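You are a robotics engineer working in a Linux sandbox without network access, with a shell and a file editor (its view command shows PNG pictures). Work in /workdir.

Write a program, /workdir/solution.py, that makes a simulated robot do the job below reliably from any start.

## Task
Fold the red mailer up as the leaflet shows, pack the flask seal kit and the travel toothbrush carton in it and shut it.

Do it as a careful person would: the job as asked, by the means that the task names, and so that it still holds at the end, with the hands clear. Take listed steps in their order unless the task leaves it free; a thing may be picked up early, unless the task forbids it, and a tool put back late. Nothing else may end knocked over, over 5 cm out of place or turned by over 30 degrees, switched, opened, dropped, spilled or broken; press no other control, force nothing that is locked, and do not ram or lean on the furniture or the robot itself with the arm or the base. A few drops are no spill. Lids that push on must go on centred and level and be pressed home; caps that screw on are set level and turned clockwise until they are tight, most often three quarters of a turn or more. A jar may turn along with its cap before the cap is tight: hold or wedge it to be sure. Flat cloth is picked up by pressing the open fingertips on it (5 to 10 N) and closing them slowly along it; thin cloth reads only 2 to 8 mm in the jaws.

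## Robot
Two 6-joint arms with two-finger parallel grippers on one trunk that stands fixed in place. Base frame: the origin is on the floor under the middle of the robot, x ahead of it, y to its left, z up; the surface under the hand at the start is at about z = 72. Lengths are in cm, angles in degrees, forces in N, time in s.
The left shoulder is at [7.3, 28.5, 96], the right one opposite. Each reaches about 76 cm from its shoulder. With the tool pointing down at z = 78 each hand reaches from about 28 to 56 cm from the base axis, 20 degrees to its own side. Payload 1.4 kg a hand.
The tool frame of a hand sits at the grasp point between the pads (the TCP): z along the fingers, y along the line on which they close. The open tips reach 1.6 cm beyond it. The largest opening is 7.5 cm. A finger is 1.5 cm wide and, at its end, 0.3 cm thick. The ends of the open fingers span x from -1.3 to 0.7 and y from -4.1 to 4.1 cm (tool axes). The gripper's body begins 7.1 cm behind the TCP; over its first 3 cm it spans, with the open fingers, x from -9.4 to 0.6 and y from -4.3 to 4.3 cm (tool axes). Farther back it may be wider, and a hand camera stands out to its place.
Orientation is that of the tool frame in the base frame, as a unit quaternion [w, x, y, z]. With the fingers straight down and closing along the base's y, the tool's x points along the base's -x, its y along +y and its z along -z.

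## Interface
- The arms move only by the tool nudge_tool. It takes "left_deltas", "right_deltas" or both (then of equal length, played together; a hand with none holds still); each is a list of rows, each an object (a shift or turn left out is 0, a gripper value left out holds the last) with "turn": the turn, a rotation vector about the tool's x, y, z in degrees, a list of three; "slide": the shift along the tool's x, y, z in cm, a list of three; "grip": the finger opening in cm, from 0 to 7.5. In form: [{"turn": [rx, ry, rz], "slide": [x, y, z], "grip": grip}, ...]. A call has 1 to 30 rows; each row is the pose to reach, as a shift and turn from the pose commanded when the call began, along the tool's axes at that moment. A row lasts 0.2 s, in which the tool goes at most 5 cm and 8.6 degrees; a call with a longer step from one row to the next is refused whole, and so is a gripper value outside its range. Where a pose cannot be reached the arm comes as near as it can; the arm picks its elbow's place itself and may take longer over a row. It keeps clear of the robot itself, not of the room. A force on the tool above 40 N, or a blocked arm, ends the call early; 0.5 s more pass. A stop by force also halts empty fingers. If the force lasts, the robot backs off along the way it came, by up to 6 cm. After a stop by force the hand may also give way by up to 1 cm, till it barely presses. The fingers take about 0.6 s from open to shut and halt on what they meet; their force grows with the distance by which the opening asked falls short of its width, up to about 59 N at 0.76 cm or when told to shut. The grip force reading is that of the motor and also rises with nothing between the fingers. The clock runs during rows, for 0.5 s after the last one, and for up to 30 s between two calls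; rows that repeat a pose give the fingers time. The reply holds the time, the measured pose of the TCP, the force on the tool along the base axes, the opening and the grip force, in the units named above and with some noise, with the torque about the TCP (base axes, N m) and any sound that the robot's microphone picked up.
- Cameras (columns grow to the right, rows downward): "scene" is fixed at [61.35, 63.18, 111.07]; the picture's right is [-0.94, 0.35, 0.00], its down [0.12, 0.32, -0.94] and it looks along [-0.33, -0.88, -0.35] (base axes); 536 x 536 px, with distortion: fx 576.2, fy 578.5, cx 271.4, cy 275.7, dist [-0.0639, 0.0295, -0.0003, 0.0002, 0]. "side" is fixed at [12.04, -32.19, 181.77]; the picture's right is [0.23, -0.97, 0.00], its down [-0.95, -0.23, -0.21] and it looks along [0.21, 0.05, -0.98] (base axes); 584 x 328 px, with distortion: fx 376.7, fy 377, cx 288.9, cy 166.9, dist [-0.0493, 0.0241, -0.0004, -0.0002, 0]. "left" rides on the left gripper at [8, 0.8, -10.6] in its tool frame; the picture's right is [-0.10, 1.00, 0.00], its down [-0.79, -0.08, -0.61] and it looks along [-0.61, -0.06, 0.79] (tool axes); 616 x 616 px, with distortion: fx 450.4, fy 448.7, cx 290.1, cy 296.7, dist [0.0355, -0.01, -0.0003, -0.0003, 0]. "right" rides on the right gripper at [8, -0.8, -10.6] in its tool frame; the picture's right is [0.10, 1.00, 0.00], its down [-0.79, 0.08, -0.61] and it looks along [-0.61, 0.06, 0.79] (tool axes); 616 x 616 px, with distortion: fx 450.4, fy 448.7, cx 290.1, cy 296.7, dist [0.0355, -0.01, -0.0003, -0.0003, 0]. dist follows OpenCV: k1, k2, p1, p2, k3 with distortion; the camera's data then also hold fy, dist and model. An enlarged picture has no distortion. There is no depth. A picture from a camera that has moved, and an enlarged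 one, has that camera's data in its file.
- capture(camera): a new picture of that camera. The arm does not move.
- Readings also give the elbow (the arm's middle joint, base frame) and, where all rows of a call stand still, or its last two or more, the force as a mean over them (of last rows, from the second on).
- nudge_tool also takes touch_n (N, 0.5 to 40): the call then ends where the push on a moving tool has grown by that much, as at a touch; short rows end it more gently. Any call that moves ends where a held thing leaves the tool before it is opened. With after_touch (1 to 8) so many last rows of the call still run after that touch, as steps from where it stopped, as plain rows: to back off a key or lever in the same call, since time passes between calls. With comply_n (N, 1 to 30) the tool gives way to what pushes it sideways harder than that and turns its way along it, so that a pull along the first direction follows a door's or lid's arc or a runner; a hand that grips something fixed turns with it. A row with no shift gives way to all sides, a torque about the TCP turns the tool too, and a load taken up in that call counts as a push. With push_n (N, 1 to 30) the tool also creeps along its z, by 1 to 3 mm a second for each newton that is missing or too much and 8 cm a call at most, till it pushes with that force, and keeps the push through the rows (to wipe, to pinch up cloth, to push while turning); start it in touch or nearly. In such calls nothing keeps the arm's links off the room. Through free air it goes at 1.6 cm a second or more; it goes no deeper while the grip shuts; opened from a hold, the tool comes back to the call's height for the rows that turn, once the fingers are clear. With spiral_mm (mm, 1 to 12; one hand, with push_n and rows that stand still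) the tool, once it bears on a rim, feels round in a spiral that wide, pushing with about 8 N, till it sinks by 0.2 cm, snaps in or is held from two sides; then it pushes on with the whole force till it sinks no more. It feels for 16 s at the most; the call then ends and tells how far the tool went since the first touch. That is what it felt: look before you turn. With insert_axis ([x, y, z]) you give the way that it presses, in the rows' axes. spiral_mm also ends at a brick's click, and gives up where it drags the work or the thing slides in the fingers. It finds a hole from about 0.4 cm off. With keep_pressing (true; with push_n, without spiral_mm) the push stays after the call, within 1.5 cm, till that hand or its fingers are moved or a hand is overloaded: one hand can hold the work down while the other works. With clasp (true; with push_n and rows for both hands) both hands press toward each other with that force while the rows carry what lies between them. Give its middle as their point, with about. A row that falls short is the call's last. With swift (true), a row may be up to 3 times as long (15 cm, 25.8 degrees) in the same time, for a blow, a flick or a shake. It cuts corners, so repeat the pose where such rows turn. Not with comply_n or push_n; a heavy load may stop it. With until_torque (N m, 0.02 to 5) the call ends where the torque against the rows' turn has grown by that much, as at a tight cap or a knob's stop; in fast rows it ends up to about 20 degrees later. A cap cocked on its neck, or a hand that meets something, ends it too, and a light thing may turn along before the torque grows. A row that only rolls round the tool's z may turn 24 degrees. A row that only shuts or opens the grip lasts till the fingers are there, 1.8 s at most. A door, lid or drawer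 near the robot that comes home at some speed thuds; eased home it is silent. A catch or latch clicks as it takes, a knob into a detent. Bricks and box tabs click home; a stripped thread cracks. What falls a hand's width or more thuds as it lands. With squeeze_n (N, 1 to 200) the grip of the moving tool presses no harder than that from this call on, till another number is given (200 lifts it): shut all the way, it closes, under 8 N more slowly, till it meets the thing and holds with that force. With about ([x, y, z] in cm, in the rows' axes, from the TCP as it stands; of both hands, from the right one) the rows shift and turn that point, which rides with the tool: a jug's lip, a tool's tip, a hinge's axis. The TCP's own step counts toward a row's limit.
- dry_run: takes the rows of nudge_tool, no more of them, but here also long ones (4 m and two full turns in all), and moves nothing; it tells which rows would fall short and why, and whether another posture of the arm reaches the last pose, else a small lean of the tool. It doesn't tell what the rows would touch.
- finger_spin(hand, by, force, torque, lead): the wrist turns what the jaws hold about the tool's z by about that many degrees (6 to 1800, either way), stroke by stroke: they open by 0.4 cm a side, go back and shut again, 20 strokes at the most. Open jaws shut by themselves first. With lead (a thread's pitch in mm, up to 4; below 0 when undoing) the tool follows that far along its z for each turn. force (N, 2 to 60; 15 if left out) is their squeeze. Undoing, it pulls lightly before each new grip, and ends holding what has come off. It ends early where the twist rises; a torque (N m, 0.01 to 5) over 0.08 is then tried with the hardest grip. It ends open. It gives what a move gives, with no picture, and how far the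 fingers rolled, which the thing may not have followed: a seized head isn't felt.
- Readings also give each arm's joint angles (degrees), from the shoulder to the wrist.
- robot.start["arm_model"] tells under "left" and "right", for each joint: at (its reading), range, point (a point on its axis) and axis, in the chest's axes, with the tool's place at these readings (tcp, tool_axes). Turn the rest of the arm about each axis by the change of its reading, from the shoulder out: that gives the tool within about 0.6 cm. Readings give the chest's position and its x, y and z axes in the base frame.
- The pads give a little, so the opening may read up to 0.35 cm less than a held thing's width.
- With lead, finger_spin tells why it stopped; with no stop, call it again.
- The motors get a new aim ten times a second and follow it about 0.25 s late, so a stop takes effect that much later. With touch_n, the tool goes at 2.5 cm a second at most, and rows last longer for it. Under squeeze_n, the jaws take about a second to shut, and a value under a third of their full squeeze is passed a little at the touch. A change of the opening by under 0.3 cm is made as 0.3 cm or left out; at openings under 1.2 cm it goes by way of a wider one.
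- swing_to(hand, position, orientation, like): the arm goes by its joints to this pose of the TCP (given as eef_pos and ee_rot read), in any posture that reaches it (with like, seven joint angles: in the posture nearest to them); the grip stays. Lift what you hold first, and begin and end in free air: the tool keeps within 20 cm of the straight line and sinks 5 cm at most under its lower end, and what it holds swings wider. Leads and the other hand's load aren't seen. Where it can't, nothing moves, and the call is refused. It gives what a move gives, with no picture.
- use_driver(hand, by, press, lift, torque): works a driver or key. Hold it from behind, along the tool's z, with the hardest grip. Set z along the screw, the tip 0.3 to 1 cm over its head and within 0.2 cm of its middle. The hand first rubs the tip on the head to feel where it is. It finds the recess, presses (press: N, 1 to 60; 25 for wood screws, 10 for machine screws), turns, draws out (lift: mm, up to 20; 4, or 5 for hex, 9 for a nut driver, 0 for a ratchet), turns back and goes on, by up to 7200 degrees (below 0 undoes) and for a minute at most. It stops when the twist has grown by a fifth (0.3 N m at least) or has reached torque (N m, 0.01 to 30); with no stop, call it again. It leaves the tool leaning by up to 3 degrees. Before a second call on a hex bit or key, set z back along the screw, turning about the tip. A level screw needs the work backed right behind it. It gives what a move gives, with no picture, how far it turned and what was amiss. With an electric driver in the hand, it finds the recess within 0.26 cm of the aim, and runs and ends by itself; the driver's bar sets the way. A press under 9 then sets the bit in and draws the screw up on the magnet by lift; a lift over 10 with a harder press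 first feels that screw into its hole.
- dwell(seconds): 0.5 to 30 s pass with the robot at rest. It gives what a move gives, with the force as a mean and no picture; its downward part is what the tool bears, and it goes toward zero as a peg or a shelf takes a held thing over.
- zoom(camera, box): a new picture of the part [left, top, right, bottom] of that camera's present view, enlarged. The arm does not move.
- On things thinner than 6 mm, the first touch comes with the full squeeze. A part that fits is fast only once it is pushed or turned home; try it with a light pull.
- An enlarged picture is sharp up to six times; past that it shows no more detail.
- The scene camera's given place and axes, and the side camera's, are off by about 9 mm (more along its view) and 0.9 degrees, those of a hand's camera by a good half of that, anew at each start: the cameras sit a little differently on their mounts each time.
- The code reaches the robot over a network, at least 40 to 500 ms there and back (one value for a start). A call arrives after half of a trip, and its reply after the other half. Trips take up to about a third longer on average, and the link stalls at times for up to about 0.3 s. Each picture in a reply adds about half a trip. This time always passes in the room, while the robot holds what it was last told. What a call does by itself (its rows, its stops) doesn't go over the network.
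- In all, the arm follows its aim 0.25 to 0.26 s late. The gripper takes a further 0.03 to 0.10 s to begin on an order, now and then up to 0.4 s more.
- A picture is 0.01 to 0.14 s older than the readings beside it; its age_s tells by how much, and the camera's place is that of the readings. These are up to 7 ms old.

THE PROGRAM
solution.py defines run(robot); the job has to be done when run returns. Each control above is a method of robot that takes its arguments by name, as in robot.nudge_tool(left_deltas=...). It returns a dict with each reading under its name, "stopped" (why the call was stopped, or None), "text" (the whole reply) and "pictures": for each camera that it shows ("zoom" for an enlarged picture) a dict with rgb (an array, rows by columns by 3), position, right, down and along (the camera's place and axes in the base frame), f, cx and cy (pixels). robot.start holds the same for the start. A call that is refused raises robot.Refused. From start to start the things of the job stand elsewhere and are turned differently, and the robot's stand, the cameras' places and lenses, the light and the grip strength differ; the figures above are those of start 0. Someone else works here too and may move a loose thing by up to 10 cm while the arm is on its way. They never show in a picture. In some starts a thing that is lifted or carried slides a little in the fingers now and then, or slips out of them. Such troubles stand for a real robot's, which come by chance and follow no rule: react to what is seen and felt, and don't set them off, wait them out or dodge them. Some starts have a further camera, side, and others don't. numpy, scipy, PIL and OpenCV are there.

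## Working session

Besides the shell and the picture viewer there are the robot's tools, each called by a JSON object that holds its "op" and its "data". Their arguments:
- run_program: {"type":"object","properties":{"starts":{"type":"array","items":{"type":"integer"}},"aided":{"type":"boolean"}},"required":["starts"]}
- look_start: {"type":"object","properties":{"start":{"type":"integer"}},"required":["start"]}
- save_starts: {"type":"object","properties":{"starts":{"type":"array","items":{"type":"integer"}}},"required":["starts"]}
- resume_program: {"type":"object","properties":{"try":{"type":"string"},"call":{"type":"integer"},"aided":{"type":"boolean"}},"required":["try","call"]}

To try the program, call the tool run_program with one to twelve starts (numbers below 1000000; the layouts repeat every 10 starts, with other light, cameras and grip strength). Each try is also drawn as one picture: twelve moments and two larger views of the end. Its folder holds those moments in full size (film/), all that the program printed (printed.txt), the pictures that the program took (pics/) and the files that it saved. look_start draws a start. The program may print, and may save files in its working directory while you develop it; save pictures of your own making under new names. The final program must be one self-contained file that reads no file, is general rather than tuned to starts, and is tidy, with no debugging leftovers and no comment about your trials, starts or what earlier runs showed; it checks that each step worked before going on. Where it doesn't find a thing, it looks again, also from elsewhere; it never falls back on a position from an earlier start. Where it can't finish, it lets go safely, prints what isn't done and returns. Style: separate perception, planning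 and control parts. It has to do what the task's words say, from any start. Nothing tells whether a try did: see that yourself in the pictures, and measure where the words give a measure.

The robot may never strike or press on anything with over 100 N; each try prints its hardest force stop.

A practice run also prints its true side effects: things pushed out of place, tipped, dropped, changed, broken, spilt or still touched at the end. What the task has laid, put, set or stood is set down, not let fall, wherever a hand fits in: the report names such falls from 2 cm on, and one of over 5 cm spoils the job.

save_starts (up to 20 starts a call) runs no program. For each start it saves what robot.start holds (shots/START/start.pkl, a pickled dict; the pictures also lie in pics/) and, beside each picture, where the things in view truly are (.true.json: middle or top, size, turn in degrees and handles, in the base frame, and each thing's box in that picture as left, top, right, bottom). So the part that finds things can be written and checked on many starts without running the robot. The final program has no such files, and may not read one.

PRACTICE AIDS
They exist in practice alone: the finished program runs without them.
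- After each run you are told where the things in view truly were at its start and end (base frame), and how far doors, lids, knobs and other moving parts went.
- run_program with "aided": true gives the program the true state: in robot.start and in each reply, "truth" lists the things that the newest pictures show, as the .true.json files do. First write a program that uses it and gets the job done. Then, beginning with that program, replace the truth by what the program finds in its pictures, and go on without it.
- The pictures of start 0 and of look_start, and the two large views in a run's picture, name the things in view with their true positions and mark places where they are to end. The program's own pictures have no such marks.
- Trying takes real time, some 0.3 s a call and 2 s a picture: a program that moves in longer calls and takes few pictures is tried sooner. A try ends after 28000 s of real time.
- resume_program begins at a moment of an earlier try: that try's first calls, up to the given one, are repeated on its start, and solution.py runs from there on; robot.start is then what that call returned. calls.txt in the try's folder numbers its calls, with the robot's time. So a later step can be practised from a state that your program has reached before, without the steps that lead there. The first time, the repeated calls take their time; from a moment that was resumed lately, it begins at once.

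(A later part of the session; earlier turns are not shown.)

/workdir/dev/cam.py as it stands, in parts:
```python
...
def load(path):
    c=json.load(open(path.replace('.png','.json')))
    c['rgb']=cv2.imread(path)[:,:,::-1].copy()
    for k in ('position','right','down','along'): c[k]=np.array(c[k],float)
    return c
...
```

```bash
cd /workdir; cat dev/lib_exp.py dev/e3.py dev/e4.py dev/e5.py dev/mock.py dev/mk.sh
```

```text
import json, pickle
DOWN = np.diag([-1., 1, -1])
KP=np.array([80,80,80,13,12,13.])
ID=[]
def log(*a):
    s = ' '.join(str(np.round(x, 2).tolist()) if isinstance(x, (np.ndarray, float)) else str(x) for x in a)
    with open('log.txt', 'a') as f: f.write(s + '\n')

class Arm:
    def __init__(s, side, start):
        s.side = side
        s.kin = Kinematics(MODEL[side], np.array([0,0,96.]))
        s.cal = np.array(CAL[side])
        s.read(start)
        s.cmd = s.meas.copy()
        s.grip = s.width; s.F=np.zeros(3); s.point=np.array([0,0,1.6])
    def torque(s, q):
        T,pts,ax=s.kin.chain(q)
        ms=[(1.5,(pts[1]+pts[2])/2,1),(1.0,(pts[2]+pts[3])/2,2),(0.4,pts[4],3),(1.0,apply(T,[-4.3,0,-10]),5)]
        return np.array([sum(m*np.cross(p-pts[i],[0,0,-.0981])@ax[i] for m,p,l in ms if l>=i) for i in range(6)])
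    def base(s):
        x=s.cal; R=from_rotvec(x[18:21]); return pose(R,x[21:24]+s.kin.point[0]-R@s.kin.point[0])
    def to_true(s, T, q):
        dq=s.cal[:6]+s.cal[12:18]*s.torque(q)
        return s.base()@s.kin.chain(q+dq)[0]@inv(s.kin.chain(q)[0])@T
    def to_read(s, T, q, F=None):
        qt,e=s.kin.solve(inv(s.base())@T,q)
        q=qt-s.cal[:6]-s.cal[12:18]*s.torque(qt)
        if F is not None:
            _,pts,ax=s.kin.chain(qt)
            q=q+np.degrees((np.cross(ax,apply(T,s.point)-pts)@F)/100/KP)
        s.qc=q
        if e>0.1 or s.kin.margin(q)<0: raise RuntimeError('UNREACHABLE %s %.2f %s'%(s.side,e,np.round(q)))
        return s.kin.chain(q)[0]@inv(s.kin.chain(qt)[0])@inv(s.base())@T,q
    def read(s, r):
        if s.side + '_eef_pos' not in r: return
        s.raw = pose(from_quat(r[s.side + '_ee_rot']), r[s.side + '_eef_pos'])
        s.q = np.array(r[s.side + '_joint angles'])[[0, 1, 3, 4, 5, 6]]
        s.meas = s.to_true(s.raw, s.q)
        if not hasattr(s,'rcmd'): s.rcmd = s.raw.copy()
        s.force = np.array(r.get(s.side + '_mean force', r[s.side + '_wrist_force']))
        s.moment=np.array(r[s.side+'_moment']); s.f1=np.array(r[s.side + '_wrist_force'])
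        s.width = r[s.side + '_grip_width']; s.gf = r[s.side + '_finger_force']

class Rig:
    def __init__(s, robot):
        s.robot = robot
        s.L = Arm('left', robot.start); s.R = Arm('right', robot.start)
        s.shots = []; s.n = 0; s.truth = {}
        s.took(robot.start)
    def took(s, r):
        s.L.read(r); s.R.read(r); s.last = r
        for t in r.get('truth') or []: s.truth[t['name']] = t
        for l in r['text'].split('\n'):
            if not l.startswith(('t:','left_','right_','chest','taken')) and 'joints allow' not in l and 'times; it has' not in l: log('>>', l)
        for a in (s.L,s.R):
            if hasattr(a,'qc') and a.side+'_moment' in r: ID.append((a.side,a.qc,a.q,a.raw,a.f1,a.moment))
        pickle.dump(ID,open('id.pkl','wb'))
        if r.get('stopped'): log('stopped', r['stopped'])
        return r
    def swing(s, a, T, **kw):
        s.n += 1
        C, q = a.to_read(T, [0,40,70,60,90,0])
        r = s.took(s.robot.swing_to(hand=a.side, position=C[:3, 3].tolist(), orientation=to_quat(C[:3, :3]), like=[float(x) for x in np.insert(q,2,0)]))
        a.cmd = T.copy(); a.rcmd = C; a.F=np.zeros(3); return r
    def dwell(s, t):
        s.n += 1
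        return s.took(s.robot.dwell(seconds=t))
    def shot(s, cam, box=None, tag=''):
        s.n += 1
        r = s.took(s.robot.capture(camera=cam) if box is None else s.robot.zoom(camera=cam, box=box))
        p = list(r['pictures'].values())[0]
        s.shots.append(dict(n=s.n, cam=cam, tag=tag, pic={k: v for k, v in p.items() if k != 'rgb'}, L=(s.L.meas, s.L.q, s.L.width, s.L.cmd), R=(s.R.meas, s.R.q, s.R.width, s.R.cmd), truth=r.get('truth')))
        pickle.dump(s.shots, open('shots.pkl', 'wb'))
        return p
    def move(s, paths, speed=15., turn=35., hold=0, **kw):
        """paths: {arm: [pose or (pose, grip)]}, equal lengths"""
        paths = {a: [(w + (None, None))[:3] if isinstance(w, tuple) else (w, None, None) for w in ws] for a, ws in paths.items()}
        pf = {a: a.F for a in paths}
        rows = {a: [] for a in paths}; prev = {a: a.cmd for a in paths}
        for i in range(len(next(iter(paths.values())))):
            n = 1
            for a in paths:
                d, g = gap(prev[a], paths[a][i][0])
                if paths[a][i][2] is not None: n = max(n, math.ceil(np.linalg.norm(paths[a][i][2] - pf[a]) / 2.0))
                n = max(n, math.ceil(d / (speed * .2) - 1e-6), math.ceil(g / (turn * .2) - 1e-6))
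            for a in paths:
                T, g, F = paths[a][i]
                F = pf[a] if F is None else np.asarray(F, float)
                rows[a] += [(blend(prev[a], T, (k + 1) / n), g, pf[a] + (F - pf[a]) * (k + 1) / n) for k in range(n)]
                prev[a] = T; pf[a] = F
        for a in paths: rows[a] += [rows[a][-1]] * hold
        N = len(next(iter(rows.values())))
        for i in range(0, N, 30):
            args = {}; last = {}
            for a in paths:
                out = []; q = a.q
                for T, g, F in rows[a][i:i + 30]:
                    last[a], q = a.to_read(T, q, F)
                    D = inv(a.rcmd) @ last[a]
                    row = dict(slide=D[:3, 3].tolist(), turn=rotvec(D[:3, :3]).tolist())
                    if g is not None: row['grip'] = float(g); a.grip = g
                    out.append(row)
                args[a.side + '_deltas'] = out
            s.n += 1
            r = s.took(s.robot.nudge_tool(**args, **kw))
            if 'out of reach' in r['text']: raise RuntimeError('short')
            if r['stopped']:
                for a in paths:
                    seq = [a.cmd] + [T for T, g, F in rows[a][i:i + 30]]
                    c = [blend(A, B, f) for A, B in zip(seq, seq[1:]) for f in np.linspace(0, 1, 21)]
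                    a.cmd = min(c, key=lambda T: np.linalg.norm(T[:3, 3] - a.meas[:3, 3]))
                    a.rcmd = a.to_read(a.cmd, a.q)[0]
                return r
            for a in paths: a.cmd = rows[a][i:i + 30][-1][0]; a.rcmd = last[a]; a.F = rows[a][i:i + 30][-1][2]
        return r
    def settle(s, a, T, tol=0.08, n=3):
        C = T.copy()
        s.move({a: [C]}, hold=2)
        for _ in range(n):
            e = apply(T, a.point) - apply(a.meas, a.point)
            if np.linalg.norm(e) < tol: break
            C = shifted(C, 0.8 * e); s.move({a: [C]}, hold=1)
        return C
    def angles(s):
        return ' '.join('%s=%.0f' % (''.join(w[0] for w in n.split()[2:]), t['now']) for n, t in sorted(s.truth.items()) if 'now' in t)
    def ang(s, n): return s.truth.get('red mailer '+n,{}).get('now')
    def B(s):
        s.look('side', s.truth['red mailer']['centre'], 28)
        c,y,t=s.box(); ax=[(t['axis'],n) for n,t in s.truth.items() if n.endswith('outer wall')]
        return pose(rot([0,0,1],y),[c[0],c[1],72])
    def box(s):
        t = s.truth['red mailer']; return t['centre'], t['yaw'], t['tilt']

    def look(s, cam, P, half, tag=''):
        pic = Picture(dict(CAMS[cam], rgb=np.zeros(CAMS[cam]['shape'])))
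        c = pic.project(np.array(P, float)); r = half * pic.f[0] / np.linalg.norm(pic.pose[:3, 3] - P)
        a = pic.w / pic.h; ry = min(r, pic.h / 2 - 1); rx = ry * a
        c = np.clip(c, [rx, ry], [pic.w - rx, pic.h - ry])
        return s.shot(cam, [float(x) for x in (c[0] - rx, c[1] - ry, c[0] + rx, c[1] + ry)], tag)

def tool(B, z, x, point, target):
    """tool pose: fingers along z, camera toward x (box axes), tool point at the target (box coordinates)"""
    R = frame(z, x)
    return B @ pose(R, np.asarray(target, float) - R @ np.asarray(point, float))
def sind(a): return math.sin(math.radians(a))
def cosd(a): return math.cos(math.radians(a))
def run(robot):
    g=Rig(robot); L,R=g.L,g.R
    B=pose(rot([0,0,1],-102.4),[45.6,6.1,72])
    bf=lambda *f: B[:3,:3]@np.array(f,float)
    hold=lambda w: tool(B,[.7,0,-1],[1,0,0],[0,0,1.6],[1,0,w])
    g.swing(L,hold(8)); g.move({L:[(hold(2),5),hold(.55),(hold(.4),5,bf(0,0,-14))]},hold=3)
    tip=R.point=np.array([-.2,-3.75,1.6])
    def lift(u,w,th): return tool(B,[-sind(th),0,-cosd(th)],[0,-1,0],tip,[u,2.5,w])
    C=apply(B,[17,0,4])
    def st(*a):
        g.look('scene',C,11); g.look('side',C,15); log(*a,apply(inv(B)@R.meas,tip),R.force@B[:3,:3],[g.ang('right '+n) for n in ('outer wall','wall top','inner wall')],g.box())
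    g.swing(R,lift(24,5,12)); g.settle(R,lift(23.4,.6,12))
    g.move({R:[(lift(23.3,0,12),None,bf(0,0,-2))]},hold=2)
    g.move({R:[(lift(22.97,0,12),None,bf(-6,0,-2))]},hold=2); st('pushed')
    for u,w,th in ((22.7,1.3,12),(22,2.8,15),(20.8,4.5,20),(19,6.3,25),(17,7.7,30),(15,8.6,35)):
        g.move({R:[(lift(u,w,th),None,bf(-4,0,0))]},hold=1); st('at',u,w)
    g.move({R:[(lift(17,14,35),None,bf(0,0,0))]},hold=1); st('free')
    g.dwell(10); st('later')
def run(robot):
    g=Rig(robot); L,R=g.L,g.R
    B=pose(rot([0,0,1],-102.4),[45.7,6.3,72])
    tip=R.point=np.array([-.2,0,1.6])
    def lift(u,w,th): return tool(B,[-sind(th),.35,-cosd(th)],[0,-1,0],tip,[u,0,w])
    C=apply(B,[10,0,5])
    def st(*a):
        g.look('side',C,15); log(*a,apply(inv(B)@R.meas,tip),R.force@B[:3,:3],[g.ang('right '+n) for n in ('outer wall','wall top','inner wall')],g.box())
    def arc(a,r,th=45): return lift(9.84+r*cosd(a),.13+r*sind(a),th)
    def free():
        g.move({R:[arc(90,5.5),arc(60,6),lift(22,5,45)]},hold=2); st('free')
    def go(A,r=5.5):
        g.move({R:[arc(a,r,45 if a<130 else 30) for a in range(60,A+1,10)]},hold=2); st('at',A)
    g.move({R:[lift(20,15,20),lift(4,15,10),arc(115,12,8)]},hold=2); st('inside')
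    for A in (70,50,30,10):
        g.move({R:[arc(a,11.5,8) for a in range(110,A-1,-10)]},hold=2); st('back',A)
        g.move({R:[arc(a,11.5,8) for a in range(A,111,10)]},hold=2); st('free')
def run(robot):
    g=Rig(robot); L,R=g.L,g.R
    def where():
        g.look('side',[45,5,72],30); c,y,_=g.box(); 
        return np.array(c[:2]),y
    c,y=where()
    def at(p,w,z=(0.25,0.1,-1),x=None): return tool(np.eye(4),z,(-z[0],-z[1],0),[0,0,1.6],[p[0],p[1],72+w])
    g.swing(R,at(c,6))
    def trial(F,d,speed=8,z=(0.25,0.1,-1),x=(-1,0,0),grip=7.5,turn=0,ff=0):
        c,y=where(); d=np.array(d,float)
        g.move({R:[(at(c,3,z,x),grip),at(c,.6,z,x),(at(c,.3,z,x),grip,[0,0,-F])]},hold=2)
        m0=R.meas.copy(); c0,y0=where()
        T=turn_about([*(c+d),72],[0,0,1],turn)@at(c+d,.3,z,x)
        g.move({R:[(T,grip,[0,0,-F])]},hold=1,speed=speed)
        m1=R.meas.copy(); f=R.force; c1,y1=where()
        log('F',F,'speed',speed,'z',z,'grip',grip,'hand',(apply(m1,[0,0,1.6])-apply(m0,[0,0,1.6])),rotvec(m1[:3,:3]@m0[:3,:3].T)[2],'blank',c1-c0,y1-y0,'force',f)
        g.move({R:[(shifted(R.meas,[0,0,3]),grip,[0,0,0])]})
    trial(3,(-6,0)); trial(6,(-4,-3)); trial(10,(5,0)); trial(3,(0,-6)); trial(3,(4,4)); trial(3,(0,-6),speed=2); trial(3,(0,6),speed=20)
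    trial(3,(0,-6),z=(0.2,.5,-1),grip=7.5); trial(3,(0,6),z=(0.2,.5,-1),grip=7.5)
    trial(3,(-5,0),z=(.5,0,-1)); trial(4,(0,0),turn=-40);trial(8,(0,0),turn=40)
# kinematic dry run of an experiment script: python3 mock.py start
import sys,os,pickle,json,glob,numpy as np
ns={}; exec(open('/workdir/solution.py').read(),ns); globals().update(ns)
class Mock:
    class Refused(Exception): pass
    def __init__(s,n):
        s.start=pickle.load(open(f'/workdir/shots/{n}/start.pkl','rb')); T={}
        for f in glob.glob(f'/workdir/shots/{n}/pics/*.true.json'):
            for t in json.load(open(f))['things']: T[t['name']]=t
        if len(sys.argv)>2:
            x,y,a=map(float,sys.argv[2:5]); s.later=dict(T['red mailer'],centre=[x,y,72.1],yaw=a)
        s.start['truth']=list(T.values()); s.r=dict(s.start); s.K={k:Kinematics(v,np.array([0,0,96.])) for k,v in s.start['arm_model'].items()}
        s.T={k:pose(from_quat(s.r[k+'_ee_rot']),s.r[k+'_eef_pos']) for k in s.K}; s.calls=0
    def put(s,k,T,q=None):
        q,e=s.K[k].solve(T,np.array(s.r[k+'_joint angles'] if q is None else q)[[0,1,3,4,5,6]])
        if e>.2: print('mock: short',k,e,q)
        s.T[k]=T; s.r[k+'_eef_pos']=T[:3,3].tolist(); s.r[k+'_ee_rot']=to_quat(T[:3,:3]); s.r[k+'_joint angles']=np.insert(q,2,0).tolist()
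    def out(s):
        s.calls+=1
        if hasattr(s,'later'): s.r['truth']=[s.later]
        return dict(s.r,text='',stopped=None)
    def swing_to(s,hand,position,orientation,like=None): s.put(hand,pose(from_quat(orientation),position),like); return s.out()
    def nudge_tool(s,left_deltas=None,right_deltas=None,**kw):
        for k,rows in (('left',left_deltas),('right',right_deltas)):
            T0=s.T[k]; prev=T0
            for r in rows or []:
                T=T0@pose(from_rotvec(r['turn']),r['slide']); d,a=gap(prev,T); prev=T
                if d>5 or a>8.6: print('mock: row too long',d,a)
                s.put(k,T)
                if 'grip' in r: s.r[k+'_grip_width']=r['grip']
        return s.out()
    def dwell(s,seconds): return s.out()
    def capture(s,camera): return dict(s.out(),pictures={camera:s.start['pictures'][camera]})
    def zoom(s,camera,box): return dict(s.out(),pictures={'zoom':s.start['pictures'][camera]})
os.makedirs('/tmp/mock',exist_ok=True); os.chdir('/tmp/mock'); open('log.txt','w')
m=Mock(int(sys.argv[1])); run(m); print('ok',m.calls,'calls')
#!/bin/bash
cd /workdir/dev; cat "$@" > ../solution.py; python3 -m py_compile ../solution.py
```

```bash
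cd /workdir; cat dev/lib_box.py dev/lib_fit0.py dev/tools.py dev/v.py dev/a2.py dev/e1.py; cat dev/s4.py | cut -c1-600; cat dev/rect.py
```

```text
# ---------------------------------------------------------------------------
# The mailer: u runs to its right, v to its back, w up; origin under the base's middle
# ---------------------------------------------------------------------------

CARD = 0.26


def _mirror(points):
    return [(-u, v) for u, v in reversed(points)]


def _panels():
    """name: (parent, point on the crease, crease axis, outline on the flat blank)."""
    notch = [(1.08 * math.cos(a), -11.45 + 1.08 * math.sin(a)) for a in np.linspace(math.pi, 0, 7)]
    corner = [(6.07 + 2.2 * math.cos(a), 25.0 + 2.2 * math.sin(a)) for a in np.linspace(0, math.pi / 2, 5)]
    panels = {
        'base': (None, None, None, [(-9.84, -5.15), (9.84, -5.15), (9.84, 5.15), (-9.84, 5.15)]),
        'front': ('base', (0, -5.15), (-1, 0),
                  [(-9.55, -11.45)] + notch + [(9.55, -11.45), (9.55, -5.15), (-9.55, -5.15)]),
        'back': ('base', (0, 5.15), (1, 0), [(-9.55, 5.15), (9.55, 5.15), (9.55, 11.5), (-9.55, 11.5)]),
        'lid': ('back', (0, 11.5), (1, 0), [(-8.75, 11.5), (8.75, 11.5), (8.75, 21.35), (-8.75, 21.35)]),
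        'flap': ('lid', (0, 21.3), (1, 0), [(-8.27, 21.3), (8.27, 21.3)] + corner + _mirror(corner)),
    }
    ear = [(9.5, 5.5), (13.8, 5.5), (14.25, 5.95), (14.25, 9.66), (11.8, 11.11), (9.5, 11.28)]
    sided = {
        'front_ear': ('front', 9.5, [(u, -v) for u, v in reversed(ear)]),
        'back_ear': ('back', 9.5, ear),
        'outer': ('base', 9.84, [(9.84, -5.31), (16.17, -5.31), (16.17, 5.31), (9.84, 5.31)]),
        'top': ('outer', 16.13, [(16.13, -4.88), (16.8, -4.86), (16.8, 4.86), (16.13, 4.88)]),
        'inner': ('top', 16.8, [(16.8, -4.86), (22.97, -4.56), (22.97, 4.56), (16.8, 4.86)]),
        'wing': ('lid', 8.69, [(8.69, 11.8), (9.63, 11.9), (10.47, 12.23), (11.36, 12.79), (12.45, 13.79),
                               (13.24, 14.72), (14.12, 16.05), (14.12, 18.85), (8.69, 20.9)]),
    }
    for side, s in (('R', 1), ('L', -1)):
        for name, (parent, u, outline) in sided.items():
            parent = parent + side if parent in sided else parent
            panels[name + side] = (parent, (s * u, 0), (0, -s), outline if s > 0 else _mirror(outline))
    return panels


PANELS = _panels()
CREASES = [name for name in PANELS if name != 'base']


def panel_frames(angles):
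    """Each panel's map from the flat blank into the box's frame."""
    frames = {'base': np.eye(4)}
    for name in CREASES:
        parent, point, axis, _ = PANELS[name]
        a = angles.get(name, 0.0)
        frames[name] = frames[parent] @ turn_about((*point, CARD / 2), (*axis, 0), a) if a else frames[parent]
    return frames


class Picture:
    """A picture with its camera; `pose` maps camera axes (right, down, along) into the base frame."""

    def __init__(self, data):
        self.rgb = data['rgb']
        u, _, vt = np.linalg.svd(np.column_stack([data['right'], data['down'], data['along']]))
        self.given = pose(u @ vt, data['position'])
        self.pose = self.given.copy()
        self.f = np.array([data['f'], data.get('fy', data['f'])], float)
        self.c = np.array([data['cx'], data['cy']], float)
        dist = data.get('dist')
        self.dist = np.zeros(5) if dist is None else np.asarray(dist, float)
        self.h, self.w = self.rgb.shape[:2]

    def to_pixels(self, Q):
        """Pixels of points given in the camera's axes."""
        depth = np.maximum(Q[..., 2], 0.5)
        x, y = Q[..., 0] / depth, Q[..., 1] / depth
        k1, k2, p1, p2, k3 = self.dist
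        r2 = np.minimum(x * x + y * y, 1.5)
        radial = 1 + r2 * (k1 + r2 * (k2 + r2 * k3))
        xd = x * radial + 2 * p1 * x * y + p2 * (r2 + 2 * x * x)
        yd = y * radial + p1 * (r2 + 2 * y * y) + 2 * p2 * x * y
        return np.stack([xd, yd], -1) * self.f + self.c

    def project(self, P):
        return self.to_pixels(apply(inv(self.pose), P))

    def rays(self, pixels):
        K = np.array([[self.f[0], 0, self.c[0]], [0, self.f[1], self.c[1]], [0, 0, 1]])
        xy = cv2.undistortPoints(np.asarray(pixels, float).reshape(-1, 1, 2), K, self.dist).reshape(-1, 2)
        return np.column_stack([xy, np.ones(len(xy))]) @ self.pose[:3, :3].T

    def on_level(self, pixels, z):
        d = self.rays(pixels)
        return self.pose[:3, 3] + d * ((z - self.pose[2, 3]) / d[:, 2:3])

def _samples(step=0.35):
    out = {}
    for name, (_, _, _, outline) in PANELS.items():
        o = np.array(outline, float)
        P, N = [], []
        loops = [o]
        if name == 'base':
            loops += [np.array([(s * 9.2 + du, dv) for du, dv in ((-.245, -1.08), (-.245, 1.08), (.245, 1.08), (.245, -1.08))]) for s in (1, -1)]
        for loop in loops:
            for a, b in zip(loop, np.roll(loop, -1, 0)):
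                length = np.linalg.norm(b - a)
                n = max(1, int(length / step))
                for t in (np.arange(n) + .5) / n:
                    P.append(a + t * (b - a)); N.append((b - a) / length)
        out[name] = np.array(P), np.array(N)
    return out
SAMPLES = _samples()

def prepare(pic):
    f = cv2.GaussianBlur(pic.rgb.astype(np.float32), (0, 0), 0.8)
    total = f.sum(2) + 12
    pic.share = f[..., 0] / total
    pic.red = f[..., 0] - 0.55 * (f[..., 1] + f[..., 2])
    dark = ((total < 230) & (pic.share < 0.45)).astype(np.uint8)
    pic.dark = cv2.dilate(cv2.morphologyEx(dark, cv2.MORPH_OPEN, np.ones((9, 9), np.uint8)), np.ones((9, 9), np.uint8))

def sample(img, px):
    px = px.astype(np.float32)
    return cv2.remap(img, px[..., 0], px[..., 1], cv2.INTER_LINEAR, borderMode=cv2.BORDER_REPLICATE)

def flat_points():
    P, D = [], []
    for name, (p, d) in SAMPLES.items():
        for a, t in zip(p, d):
            o = a + 0.12 * np.array([t[1], -t[0]])
            slot = abs(abs(o[0]) - 9.2) < .245 and abs(o[1]) < 1.08
            o2 = a + 0.42 * np.array([t[1], -t[0]])
            if slot or all(cv2.pointPolygonTest(np.array(v[3], np.float32), tuple(x), False) < 0 for v in PANELS.values() for x in (o, o2)):
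                P.append([*a, CARD]); D.append([*t, 0])
    return np.array(P), np.array(D)
FP, FD = flat_points()

def fit_flat(pic, B, ranges=(60, 60, 40, 30, 20, 12, 8, 5, 4, 3)):
    prepare(pic)
    P = apply(B, FP); O = apply(B, FP + 0.05 * FD)
    T0 = pic.pose.copy(); x = np.zeros(6)
    def cam(x): return T0 @ pose(from_rotvec(x[3:]), x[:3])
    for R in ranges:
        pic.pose = cam(x)
        px = pic.project(P); t = pic.project(O) - px; t /= np.linalg.norm(t, axis=1)[:, None] + 1e-9
        n = np.c_[-t[:, 1], t[:, 0]]
        ok = (px > 4).all(1) & (px < [pic.w - 5, pic.h - 5]).all(1)
        k = np.arange(-R - 2, R + 3)
        line = px[ok, None] + k[None, :, None] * n[ok, None]
        red = sample(pic.red, line); share = sample(pic.share, line); dark = sample(pic.dark, line)
        g = (red[:, 1:-3] - red[:, 3:-1])
        good = (share[:, :-4] > .47) & (share[:, 4:] < .5) & (dark[:, 2:-2] == 0) & (g > 8)
        good[:, 1:-1] &= (g[:, 1:-1] >= g[:, :-2]) & (g[:, 1:-1] >= g[:, 2:]); good[:, 0] = good[:, -1] = False
        cost = np.where(good, np.abs(k[2:-2]), 1e9); j = cost.argmin(1); i = np.arange(len(j)); has = good[i, j]
        i, j = i[has], j[has]
        sub = 0.5 * (g[i, j - 1] - g[i, j + 1]) / (g[i, j - 1] - 2 * g[i, j] + g[i, j + 1] - 1e-6)
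        idx = np.flatnonzero(ok)[i]; tgt = px[idx] + (k[2:-2][j] + sub)[:, None] * n[idx]
        def res(x): return ((pic.to_pixels(apply(inv(cam(x)), P[idx])) - tgt) * n[idx]).sum(1)
        for it in range(4):
            r = res(x); J = np.array([(res(x + 1e-3 * e) - r) / 1e-3 for e in np.eye(6)]).T
            s = max(0.5, R / 4); w = 1 / (1 + (r / s) ** 2) / (s * s * 4)
            W = np.diag(1 / np.array([1.2] * 3 + [4.] * 3) ** 2)
            H = J.T @ (J * w[:, None]) + W
            x = x - np.linalg.solve(H, J.T @ (w * r) + W @ x)
    pic.pose = cam(x); r = res(x)
    return len(r), np.median(np.abs(r)), np.sqrt(np.diag(np.linalg.inv(H)))
import sys,os,glob,json,pickle
_d='/workdir/dev/'
exec(open(_d+'lib_geom.py').read()); exec(open(_d+'lib_box.py').read())
np.set_printoptions(suppress=True,linewidth=200,precision=2)
def loadpic(path):
    c=json.load(open(path.replace('.png','.json'))); c['rgb']=cv2.imread(path)[:,:,::-1].copy(); return Picture(c)
def rundir(n): return glob.glob('/workdir/runs/%03d_*'%n)[0]
def shots(n):
    d=rundir(n); S=pickle.load(open(glob.glob(d+'/**/shots.pkl',recursive=True)[0],'rb'))
    fs=[f for f in sorted(glob.glob(d+'/pics/*.png')) if not os.path.basename(f).startswith('000')]
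    fs=fs[-len(S):]
    for s,f in zip(S,fs): s['file']=f
    return S
def draw(pic,B,angles,im=None,col=(0,255,0)):
    im=pic.rgb.copy() if im is None else im
    F=panel_frames(angles)
    for n,(p,_,_,o) in PANELS.items():
        o=np.array(o); P=[]
        for a,b in zip(o,np.roll(o,-1,0)): P+=[a+(b-a)*t for t in np.linspace(0,1,6)]
        P=np.c_[P,np.full(len(P),CARD)]
        px=pic.project(apply(B@F[n],P))
        cv2.polylines(im,[np.clip(px*16,-1e6,1e6).astype(np.int32)],True,col,1,cv2.LINE_AA,4)
    return im
def montage(ims,n,path='/tmp/a.png',size=None,labels=None):
    h=max(i.shape[0] for i in ims); w=max(i.shape[1] for i in ims)
    if size: w,h=size
    out=[]
    for k,i in enumerate(ims):
        s=min(w/i.shape[1],h/i.shape[0]); i=cv2.resize(i,None,fx=s,fy=s,interpolation=cv2.INTER_AREA if s<1 else cv2.INTER_CUBIC)
        o=np.zeros((h,w,3),np.uint8); o[:i.shape[0],:i.shape[1]]=i[:h,:w]
        cv2.putText(o,str(labels[k] if labels else k),(4,18),0,.6,(255,255,0),2); out.append(o)
    while len(out)%n: out.append(out[0]*0)
    cv2.imwrite(path,np.vstack([np.hstack(out[i:i+n]) for i in range(0,len(out),n)])[:,:,::-1])
exec(open('/workdir/dev/tools.py').read())
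# v.py run cols size idx...
n=int(sys.argv[1]); cols=int(sys.argv[2]); sz=int(sys.argv[3])
fs=[f for f in sorted(glob.glob(rundir(n)+'/pics/*.png')) if not os.path.basename(f).startswith('000')]
idx=eval('np.r_[%s]'%sys.argv[4]) if len(sys.argv)>4 else range(len(fs))
idx=[i for i in idx if i<len(fs)]
ims=[np.clip(255*(cv2.imread(fs[i])[:,:,::-1]/255.)**0.75,0,255).astype(np.uint8) for i in idx]
h=int(sz*max(i.shape[0]/i.shape[1] for i in ims))
montage(ims,cols,size=(sz,min(h,sz)),labels=['%d:%s'%(i,os.path.basename(fs[i])[:-4]) for i in idx]); print(len(fs),'pictures')
exec(open('/workdir/dev/tools.py').read())
from scipy.optimize import least_squares
st=pickle.load(open('shots/4/start.pkl','rb'))
out=pickle.load(open('/tmp/cal4.pkl','rb'))
for side in ('left','right'):
    K=Kinematics(st['arm_model'][side],np.array(st['chest position']))
    D=[o for o in out if o[0]==side and o[7][:3].max()<0.14]
    print(side,'fk vs reading',np.max([gap(K.chain(o[1])[0],o[2]) for o in D],0), 'mount',D[0][3][:3,3])
    def torque(q):
        T,pts,ax=K.chain(q)
        ms=[(1.5,(pts[1]+pts[2])/2,1),(1.0,(pts[2]+pts[3])/2,2),(0.4,pts[4],3),(1.0,apply(T,[-4.3,0,-10]),5)]
        return np.array([sum(m*np.cross(p-pts[i],[0,0,-.0981])@ax[i] for m,p,l in ms if l>=i) for i in range(6)])
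    TQ=[torque(o[1]) for o in D]
    for mode in (0,1,2,3):
        def res(x,raw=False):
            r=[]
            for o,tq in zip(D,TQ):
                q=o[1]; dq=x[:6].copy()
                if mode>=1: dq=dq+x[12:18]*tq
                if mode>=3: dq=dq+x[24:30]*np.tanh(tq/0.05)
                T=K.chain(q+dq)[0]@inv(K.chain(q)[0])@o[2]
                if mode>=2: T=turn_about(K.point[0],[0,0,1],0)@pose(from_rotvec(x[18:21]),x[21:24]+K.point[0]-from_rotvec(x[18:21])@K.point[0])@T
                C=T@o[3]@pose(from_rotvec(x[9:12]),x[6:9])
                E=o[4]@inv(o[3]); C=C@inv(o[3])
                r.append(np.r_[C[:3,3]-E[:3,3],0.3*rotvec(C[:3,:3]@E[:3,:3].T)])
            return np.array(r) if raw else np.r_[np.ravel(r),0.02*x[:6],0.1*x[6:]]
        s=least_squares(res,np.zeros(30)); r=res(s.x,True)
        print(mode,'rms',np.sqrt((r**2).mean(0))/[1,1,1,.3,.3,.3],'dq',s.x[:6],'mount',s.x[6:12],'sag',s.x[12:18],'base',s.x[18:24],'bl',s.x[24:])
        if mode==2: open('/workdir/dev/s4.py','a').write("CAL=globals().get('CAL',{}); CAL[%r]=%r\n"%(side,np.round(s.x,4).tolist()))
def run(robot):
    g=Rig(robot); rng=np.random.default_rng(1)
    c=np.array(g.box()[0])
    for a,sg in ((g.L,1),(g.R,-1)):
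        home=a.meas.copy()
        k=0
        while k<22:
            p=c+[rng.uniform(-12,4),rng.uniform(-12,12),rng.uniform(8,18)]
            az=math.degrees(math.atan2(p[1]-30*sg,p[0]-6))
            R=rot([0,0,1],az)@rot([0,1,0],-rng.uniform(-10,45))@rot([1,0,0],rng.uniform(-30,30))@DOWN@rot([0,0,1],rng.uniform(-100,100))
            T=pose(R,p)
            q,e=a.kin.solve(T,[0,40,70,60,90,0])
            if e>0.05 or a.kin.margin(q)<5: continue
            cam=apply(T,[8,0,-10.6]); d=R@[-0.61,0,0.79]
            if d[2]>-0.6: continue
            hit=cam+d*(72-cam[2])/d[2]
            if np.linalg.norm(hit[:2]-c[:2]-[4,0])>14 or apply(T,[-9.4,0,-7])[2]<80: continue
            try: g.swing(a,T)
            except robot.Refused as e: log(e); continue
            k+=1
            g.dwell(0.5)
            g.shot(a.side)
            log(a.side,a.q,q,gap(a.meas,T),a.force)
        g.swing(a,home)

MODEL={'left': {'at': [-43.82, 24.37, 0.0, 83.59, 72.27, 91.29, -43.52], 'range': [[-148.0, 173.0], [-88.0, 118.0], [0.0, 0.0], [2.0, 175.0], [-88.0, 88.0], [2.0, 178.0], [-118.0, 118.0]], 'point': [[6.0, 30.0, -4.09], [7.44, 31.38, 0.0], [7.44, 31.38, 0.0], [15.3, 38.93, 24.05], [33.45, 56.34, 22.2], [36.28, 59.06, 14.79], [33.37, 56.37, 11.27]], 'axis': [[0.0, 0.0, -1.0], [-0.6924, 0.7215, 0.0], [0.0, 0.0, 0.0], [-0.6924, 0.7215, 0.0], [-0.6924, 0.7215, 0.0], [0.7215, 0.6924, -0.0039], [0.0184, -0.0135, 0.9997]], 'slides': [False, False, False, False, False, False, False], 'tcp': [28.73, 56.
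CAMS={'scene': {'position': [46.81, 101.78, 118.1], 'right': [-0.9989, -0.0465, 0.0], 'down': [-0.0173, 0.3714, -0.9283], 'along': [0.0432, -0.9273, -0.3718], 'f': 673.2, 'cx': 271.4, 'cy': 275.7, 'fy': 675.8, 'dist': [-0.0639, 0.0295, -0.0003, 0.0002, 0.0], 'model': 'radial', 'age_s': 0.085, 'shape': (536, 536, 3)}, 'right': {'position': [28.02, -49.08, 103.72], 'right': [-0.0972, 0.9951, -0.0206], 'down': [0.7836, 0.0893, 0.6147], 'along': [0.6135, 0.0437, -0.7884], 'f': 450.4, 'cx': 290.1, 'cy': 296.7, 'fy': 448.7, 'dist': [0.0355, -0.01, -0.0003, -0.0003, 0.0], 'model': 'radial', 'age_s': 
CAL=globals().get('CAL',{}); CAL['left']=[-0.1551, -0.8044, 0.3417, -5.2051, -1.06, 0.8021, 0.2447, -0.0113, 1.0292, -0.0626, 0.438, 0.2151, 0.0, 0.0796, -0.0026, 0.1518, 0.2299, 0.0324, 0.3741, -0.8182, 0.0062, -2.0973, 0.1623, -0.0817, 0.0, 0.0, 0.0, 0.0, 0.0, 0.0]
CAL=globals().get('CAL',{}); CAL['right']=[-0.5022, 0.3746, -0.3884, 2.4277, -0.8009, -2.2503, -0.2048, 0.1464, 0.5237, -0.2951, 0.0689, 0.0159, -0.0, 0.0167, 0.0605, 0.3833, 0.4038, -0.025, -0.3632, -0.6931, -0.0201, 0.7917, 0.1237, -0.1155, 0.0, 0.0, 0.0, 0.0, 0.0, 0.0]
exec(open('/workdir/dev/tools.py').read())
def rect(pic,s=3.0,x0=0,x1=105,y0=-75,y1=75):
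    ys=np.arange(y1,y0,-1/s); xs=np.arange(x1,x0,-1/s); Y,X=np.meshgrid(ys,xs)
    P=np.stack([X,Y,np.full_like(X,72)],-1); Q=apply(inv(pic.pose),P); px=pic.to_pixels(Q).astype(np.float32)
    im=cv2.remap(pic.rgb,px[...,0],px[...,1],cv2.INTER_LINEAR); im[Q[...,2]<5]=0
    return im
if __name__=='__main__':
    ims=[]
    for n in range(10):
        a=rect(loadpic(f'/workdir/shots/{n}/pics/000_side.png')); b=rect(loadpic(f'/workdir/shots/{n}/pics/000_scene.png'))
        m=a.sum(2)==0; a[m]=b[m]
        for x in range(0,105,20): cv2.line(a,(0,int((105-x)*3)),(450,int((105-x)*3)),(0,255,255),1); cv2.putText(a,str(x),(0,int((105-x)*3)),0,.4,(0,255,255))
        for y in range(-60,75,20): cv2.line(a,(int((75-y)*3),0),(int((75-y)*3),315),(0,255,255) if y else (0,255,0),1)
        ims.append(a)
    montage(ims,4)
```

View /workdir/start0/pics/000_scene.png

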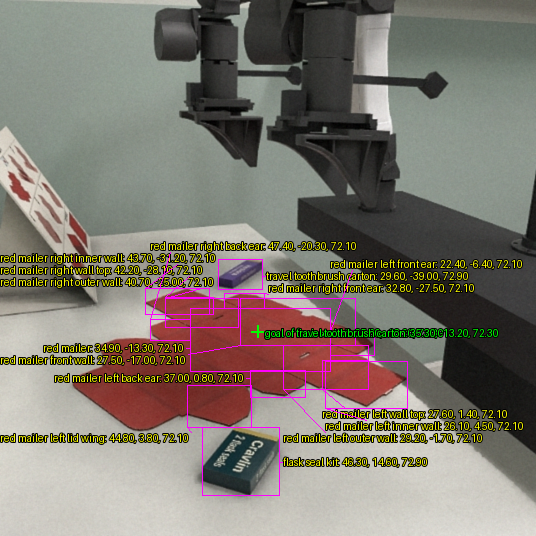

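```bash
cd /workdir; ls runs/002_start4/pics runs/003_start4/pics | head -60; ls pics; cat runs/023_start4/calls.txt | head; python3 - <<'E'
import json
d=json.load(open('/workdir/shots/4/pics/000_side.true.json'))
for t in d['things']: print(t)
print([k for k in d if k!='things'])
E
```

```text
runs/002_start4/pics:
000_left.json
000_left.png
000_right.json
000_right.png
000_scene.json
000_scene.png
000_side.json
000_side.png
001_zoom.json
001_zoom.png
002_zoom.json
002_zoom.png
003_zoom.json
003_zoom.png
004_zoom.json
004_zoom.png
005_zoom.json
005_zoom.png
006_zoom.json
006_zoom.png
007_zoom.json
007_zoom.png
008_zoom.json
008_zoom.png

runs/003_start4/pics:
000_left.json
000_left.png
000_right.json
000_right.png
000_scene.json
000_scene.png
000_side.json
000_side.png
001_zoom.json
001_zoom.png
002_zoom.json
002_zoom.png
003_zoom.json
003_zoom.png
004_zoom.json
004_zoom.png
005_zoom.json
005_zoom.png
006_zoom.json
006_zoom.png
007_zoom.json
007_zoom.png
012_left.json
012_left.png
016_left.json
016_left.png
017_zoom.json
017_zoom.png
019_left.json
019_left.png
1 0.1 s zoom
2 1.6 s swing_to
3 1.7 s zoom
4 3.5 s nudge_tool
5 3.5 s zoom
6 5.1 s nudge_tool
7 5.2 s zoom
8 6.2 s nudge_tool
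9 6.2 s zoom
10 8.4 s nudge_tool
{'name': 'red mailer', 'centre': [45.6, 6.1, 72.1], 'size': [19.6, 10.3, 0.3], 'yaw': -102.0, 'tilt': 0, 'foot_top_z': [72.0, 72.3], 'box': [240, 137, 291, 191]}
{'name': 'flask seal kit', 'centre': [56.2, 40.2, 72.9], 'size': [7.5, 5.2, 1.8], 'yaw': -168.0, 'tilt': 0, 'foot_top_z': [72.0, 73.8], 'box': [209, 82, 230, 104]}
{'name': 'red mailer inside', 'top': [46.0, 6.0, 72.3], 'size': [15.2, 7.6], 'yaw': -102.0}
{'name': 'travel toothbrush carton', 'centre': [52.6, -21.5, 72.9], 'size': [12.5, 3.2, 1.8], 'yaw': -156.0, 'tilt': 0, 'foot_top_z': [72.0, 73.8], 'box': [325, 178, 341, 213]}
{'name': 'red mailer right inner wall', 'centre': [41.3, -13.3, 72.1], 'handles': [[40.8, -15.6, 72.1]], 'moves': 'turns', 'axis': [-0.98, 0.22, 0.0], 'pivot': [42.0, -10.3, 72.1], 'now': -0.0, 'shut_open': [90.0, 0.0], 'box': [281, 190, 311, 218]}
{'name': 'red mailer right wall top', 'centre': [42.0, -10.0, 72.1], 'moves': 'turns', 'axis': [-0.98, 0.22, 0.0], 'pivot': [42.1, -9.6, 72.1], 'now': -0.0, 'shut_open': [90.0, 0.0], 'box': [281, 189, 302, 205]}
{'name': 'red mailer left inner wall', 'centre': [49.9, 25.5, 72.1], 'handles': [[50.4, 27.8, 72.1]], 'moves': 'turns', 'axis': [0.98, -0.22, 0.0], 'pivot': [49.2, 22.5, 72.1], 'now': -0.0, 'shut_open': [90.0, 0.0], 'box': [222, 113, 250, 138]}
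['time_s']
```

```bash
cd /workdir; python3 dev/v.py 2 4 450
```

```text
8 pictures
```

View /tmp/a.png

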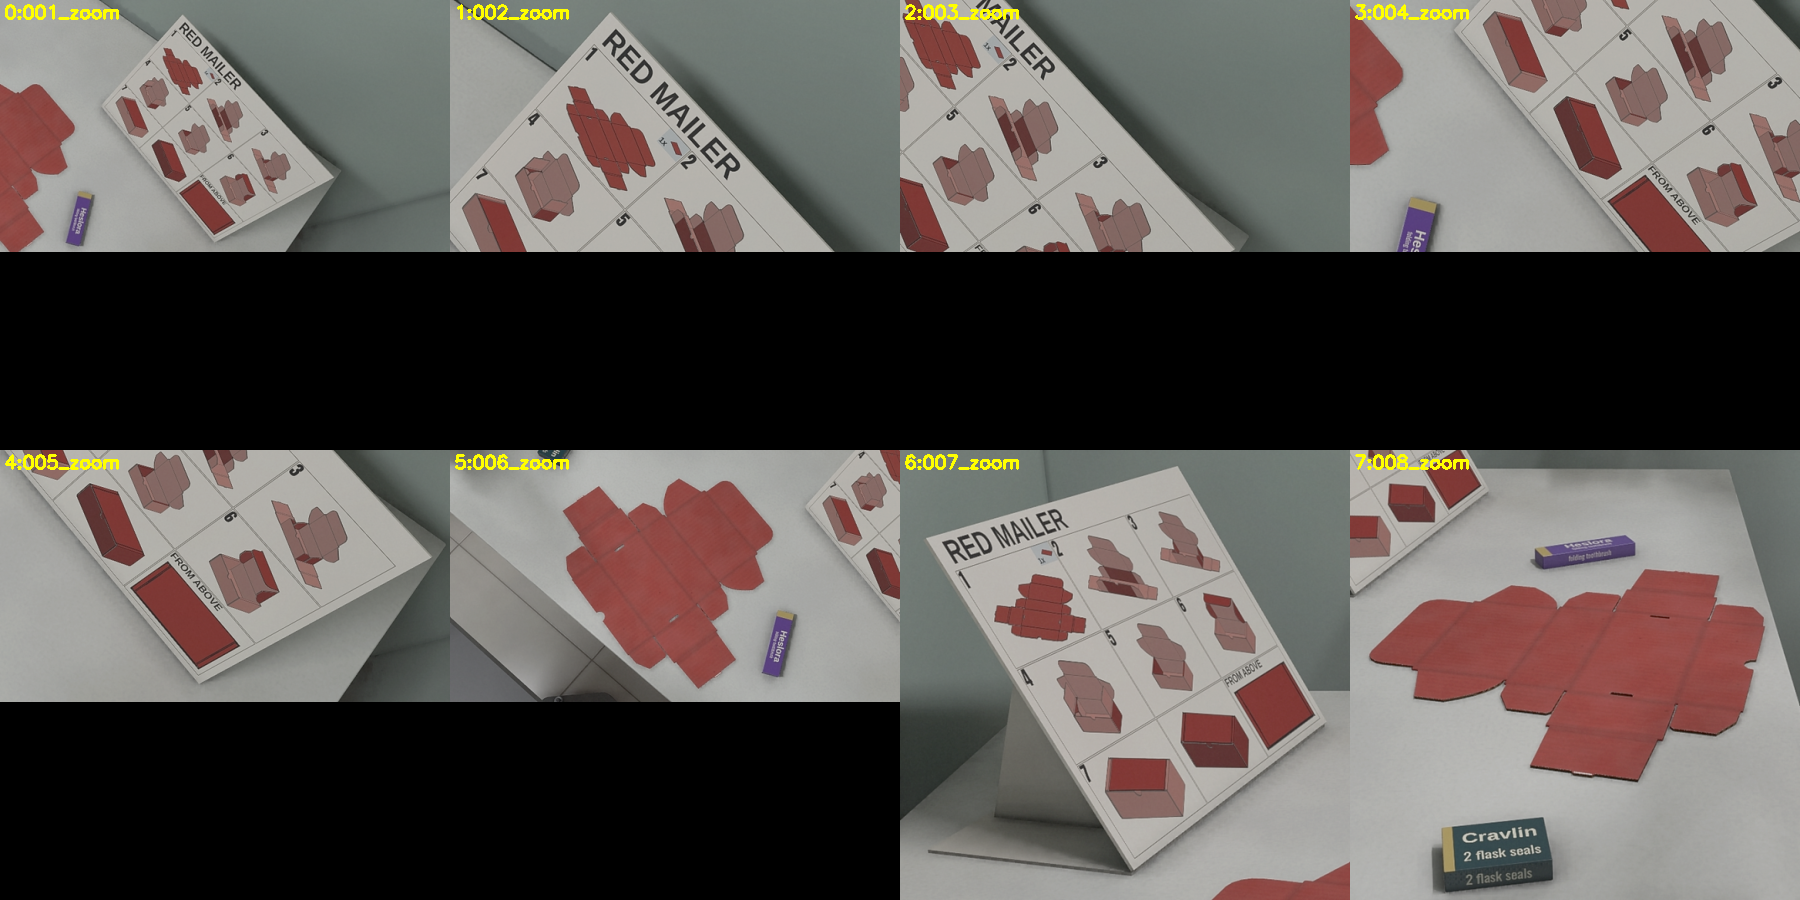

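```bash
cd /workdir; python3 dev/rect.py
```

```text
(no output)
```

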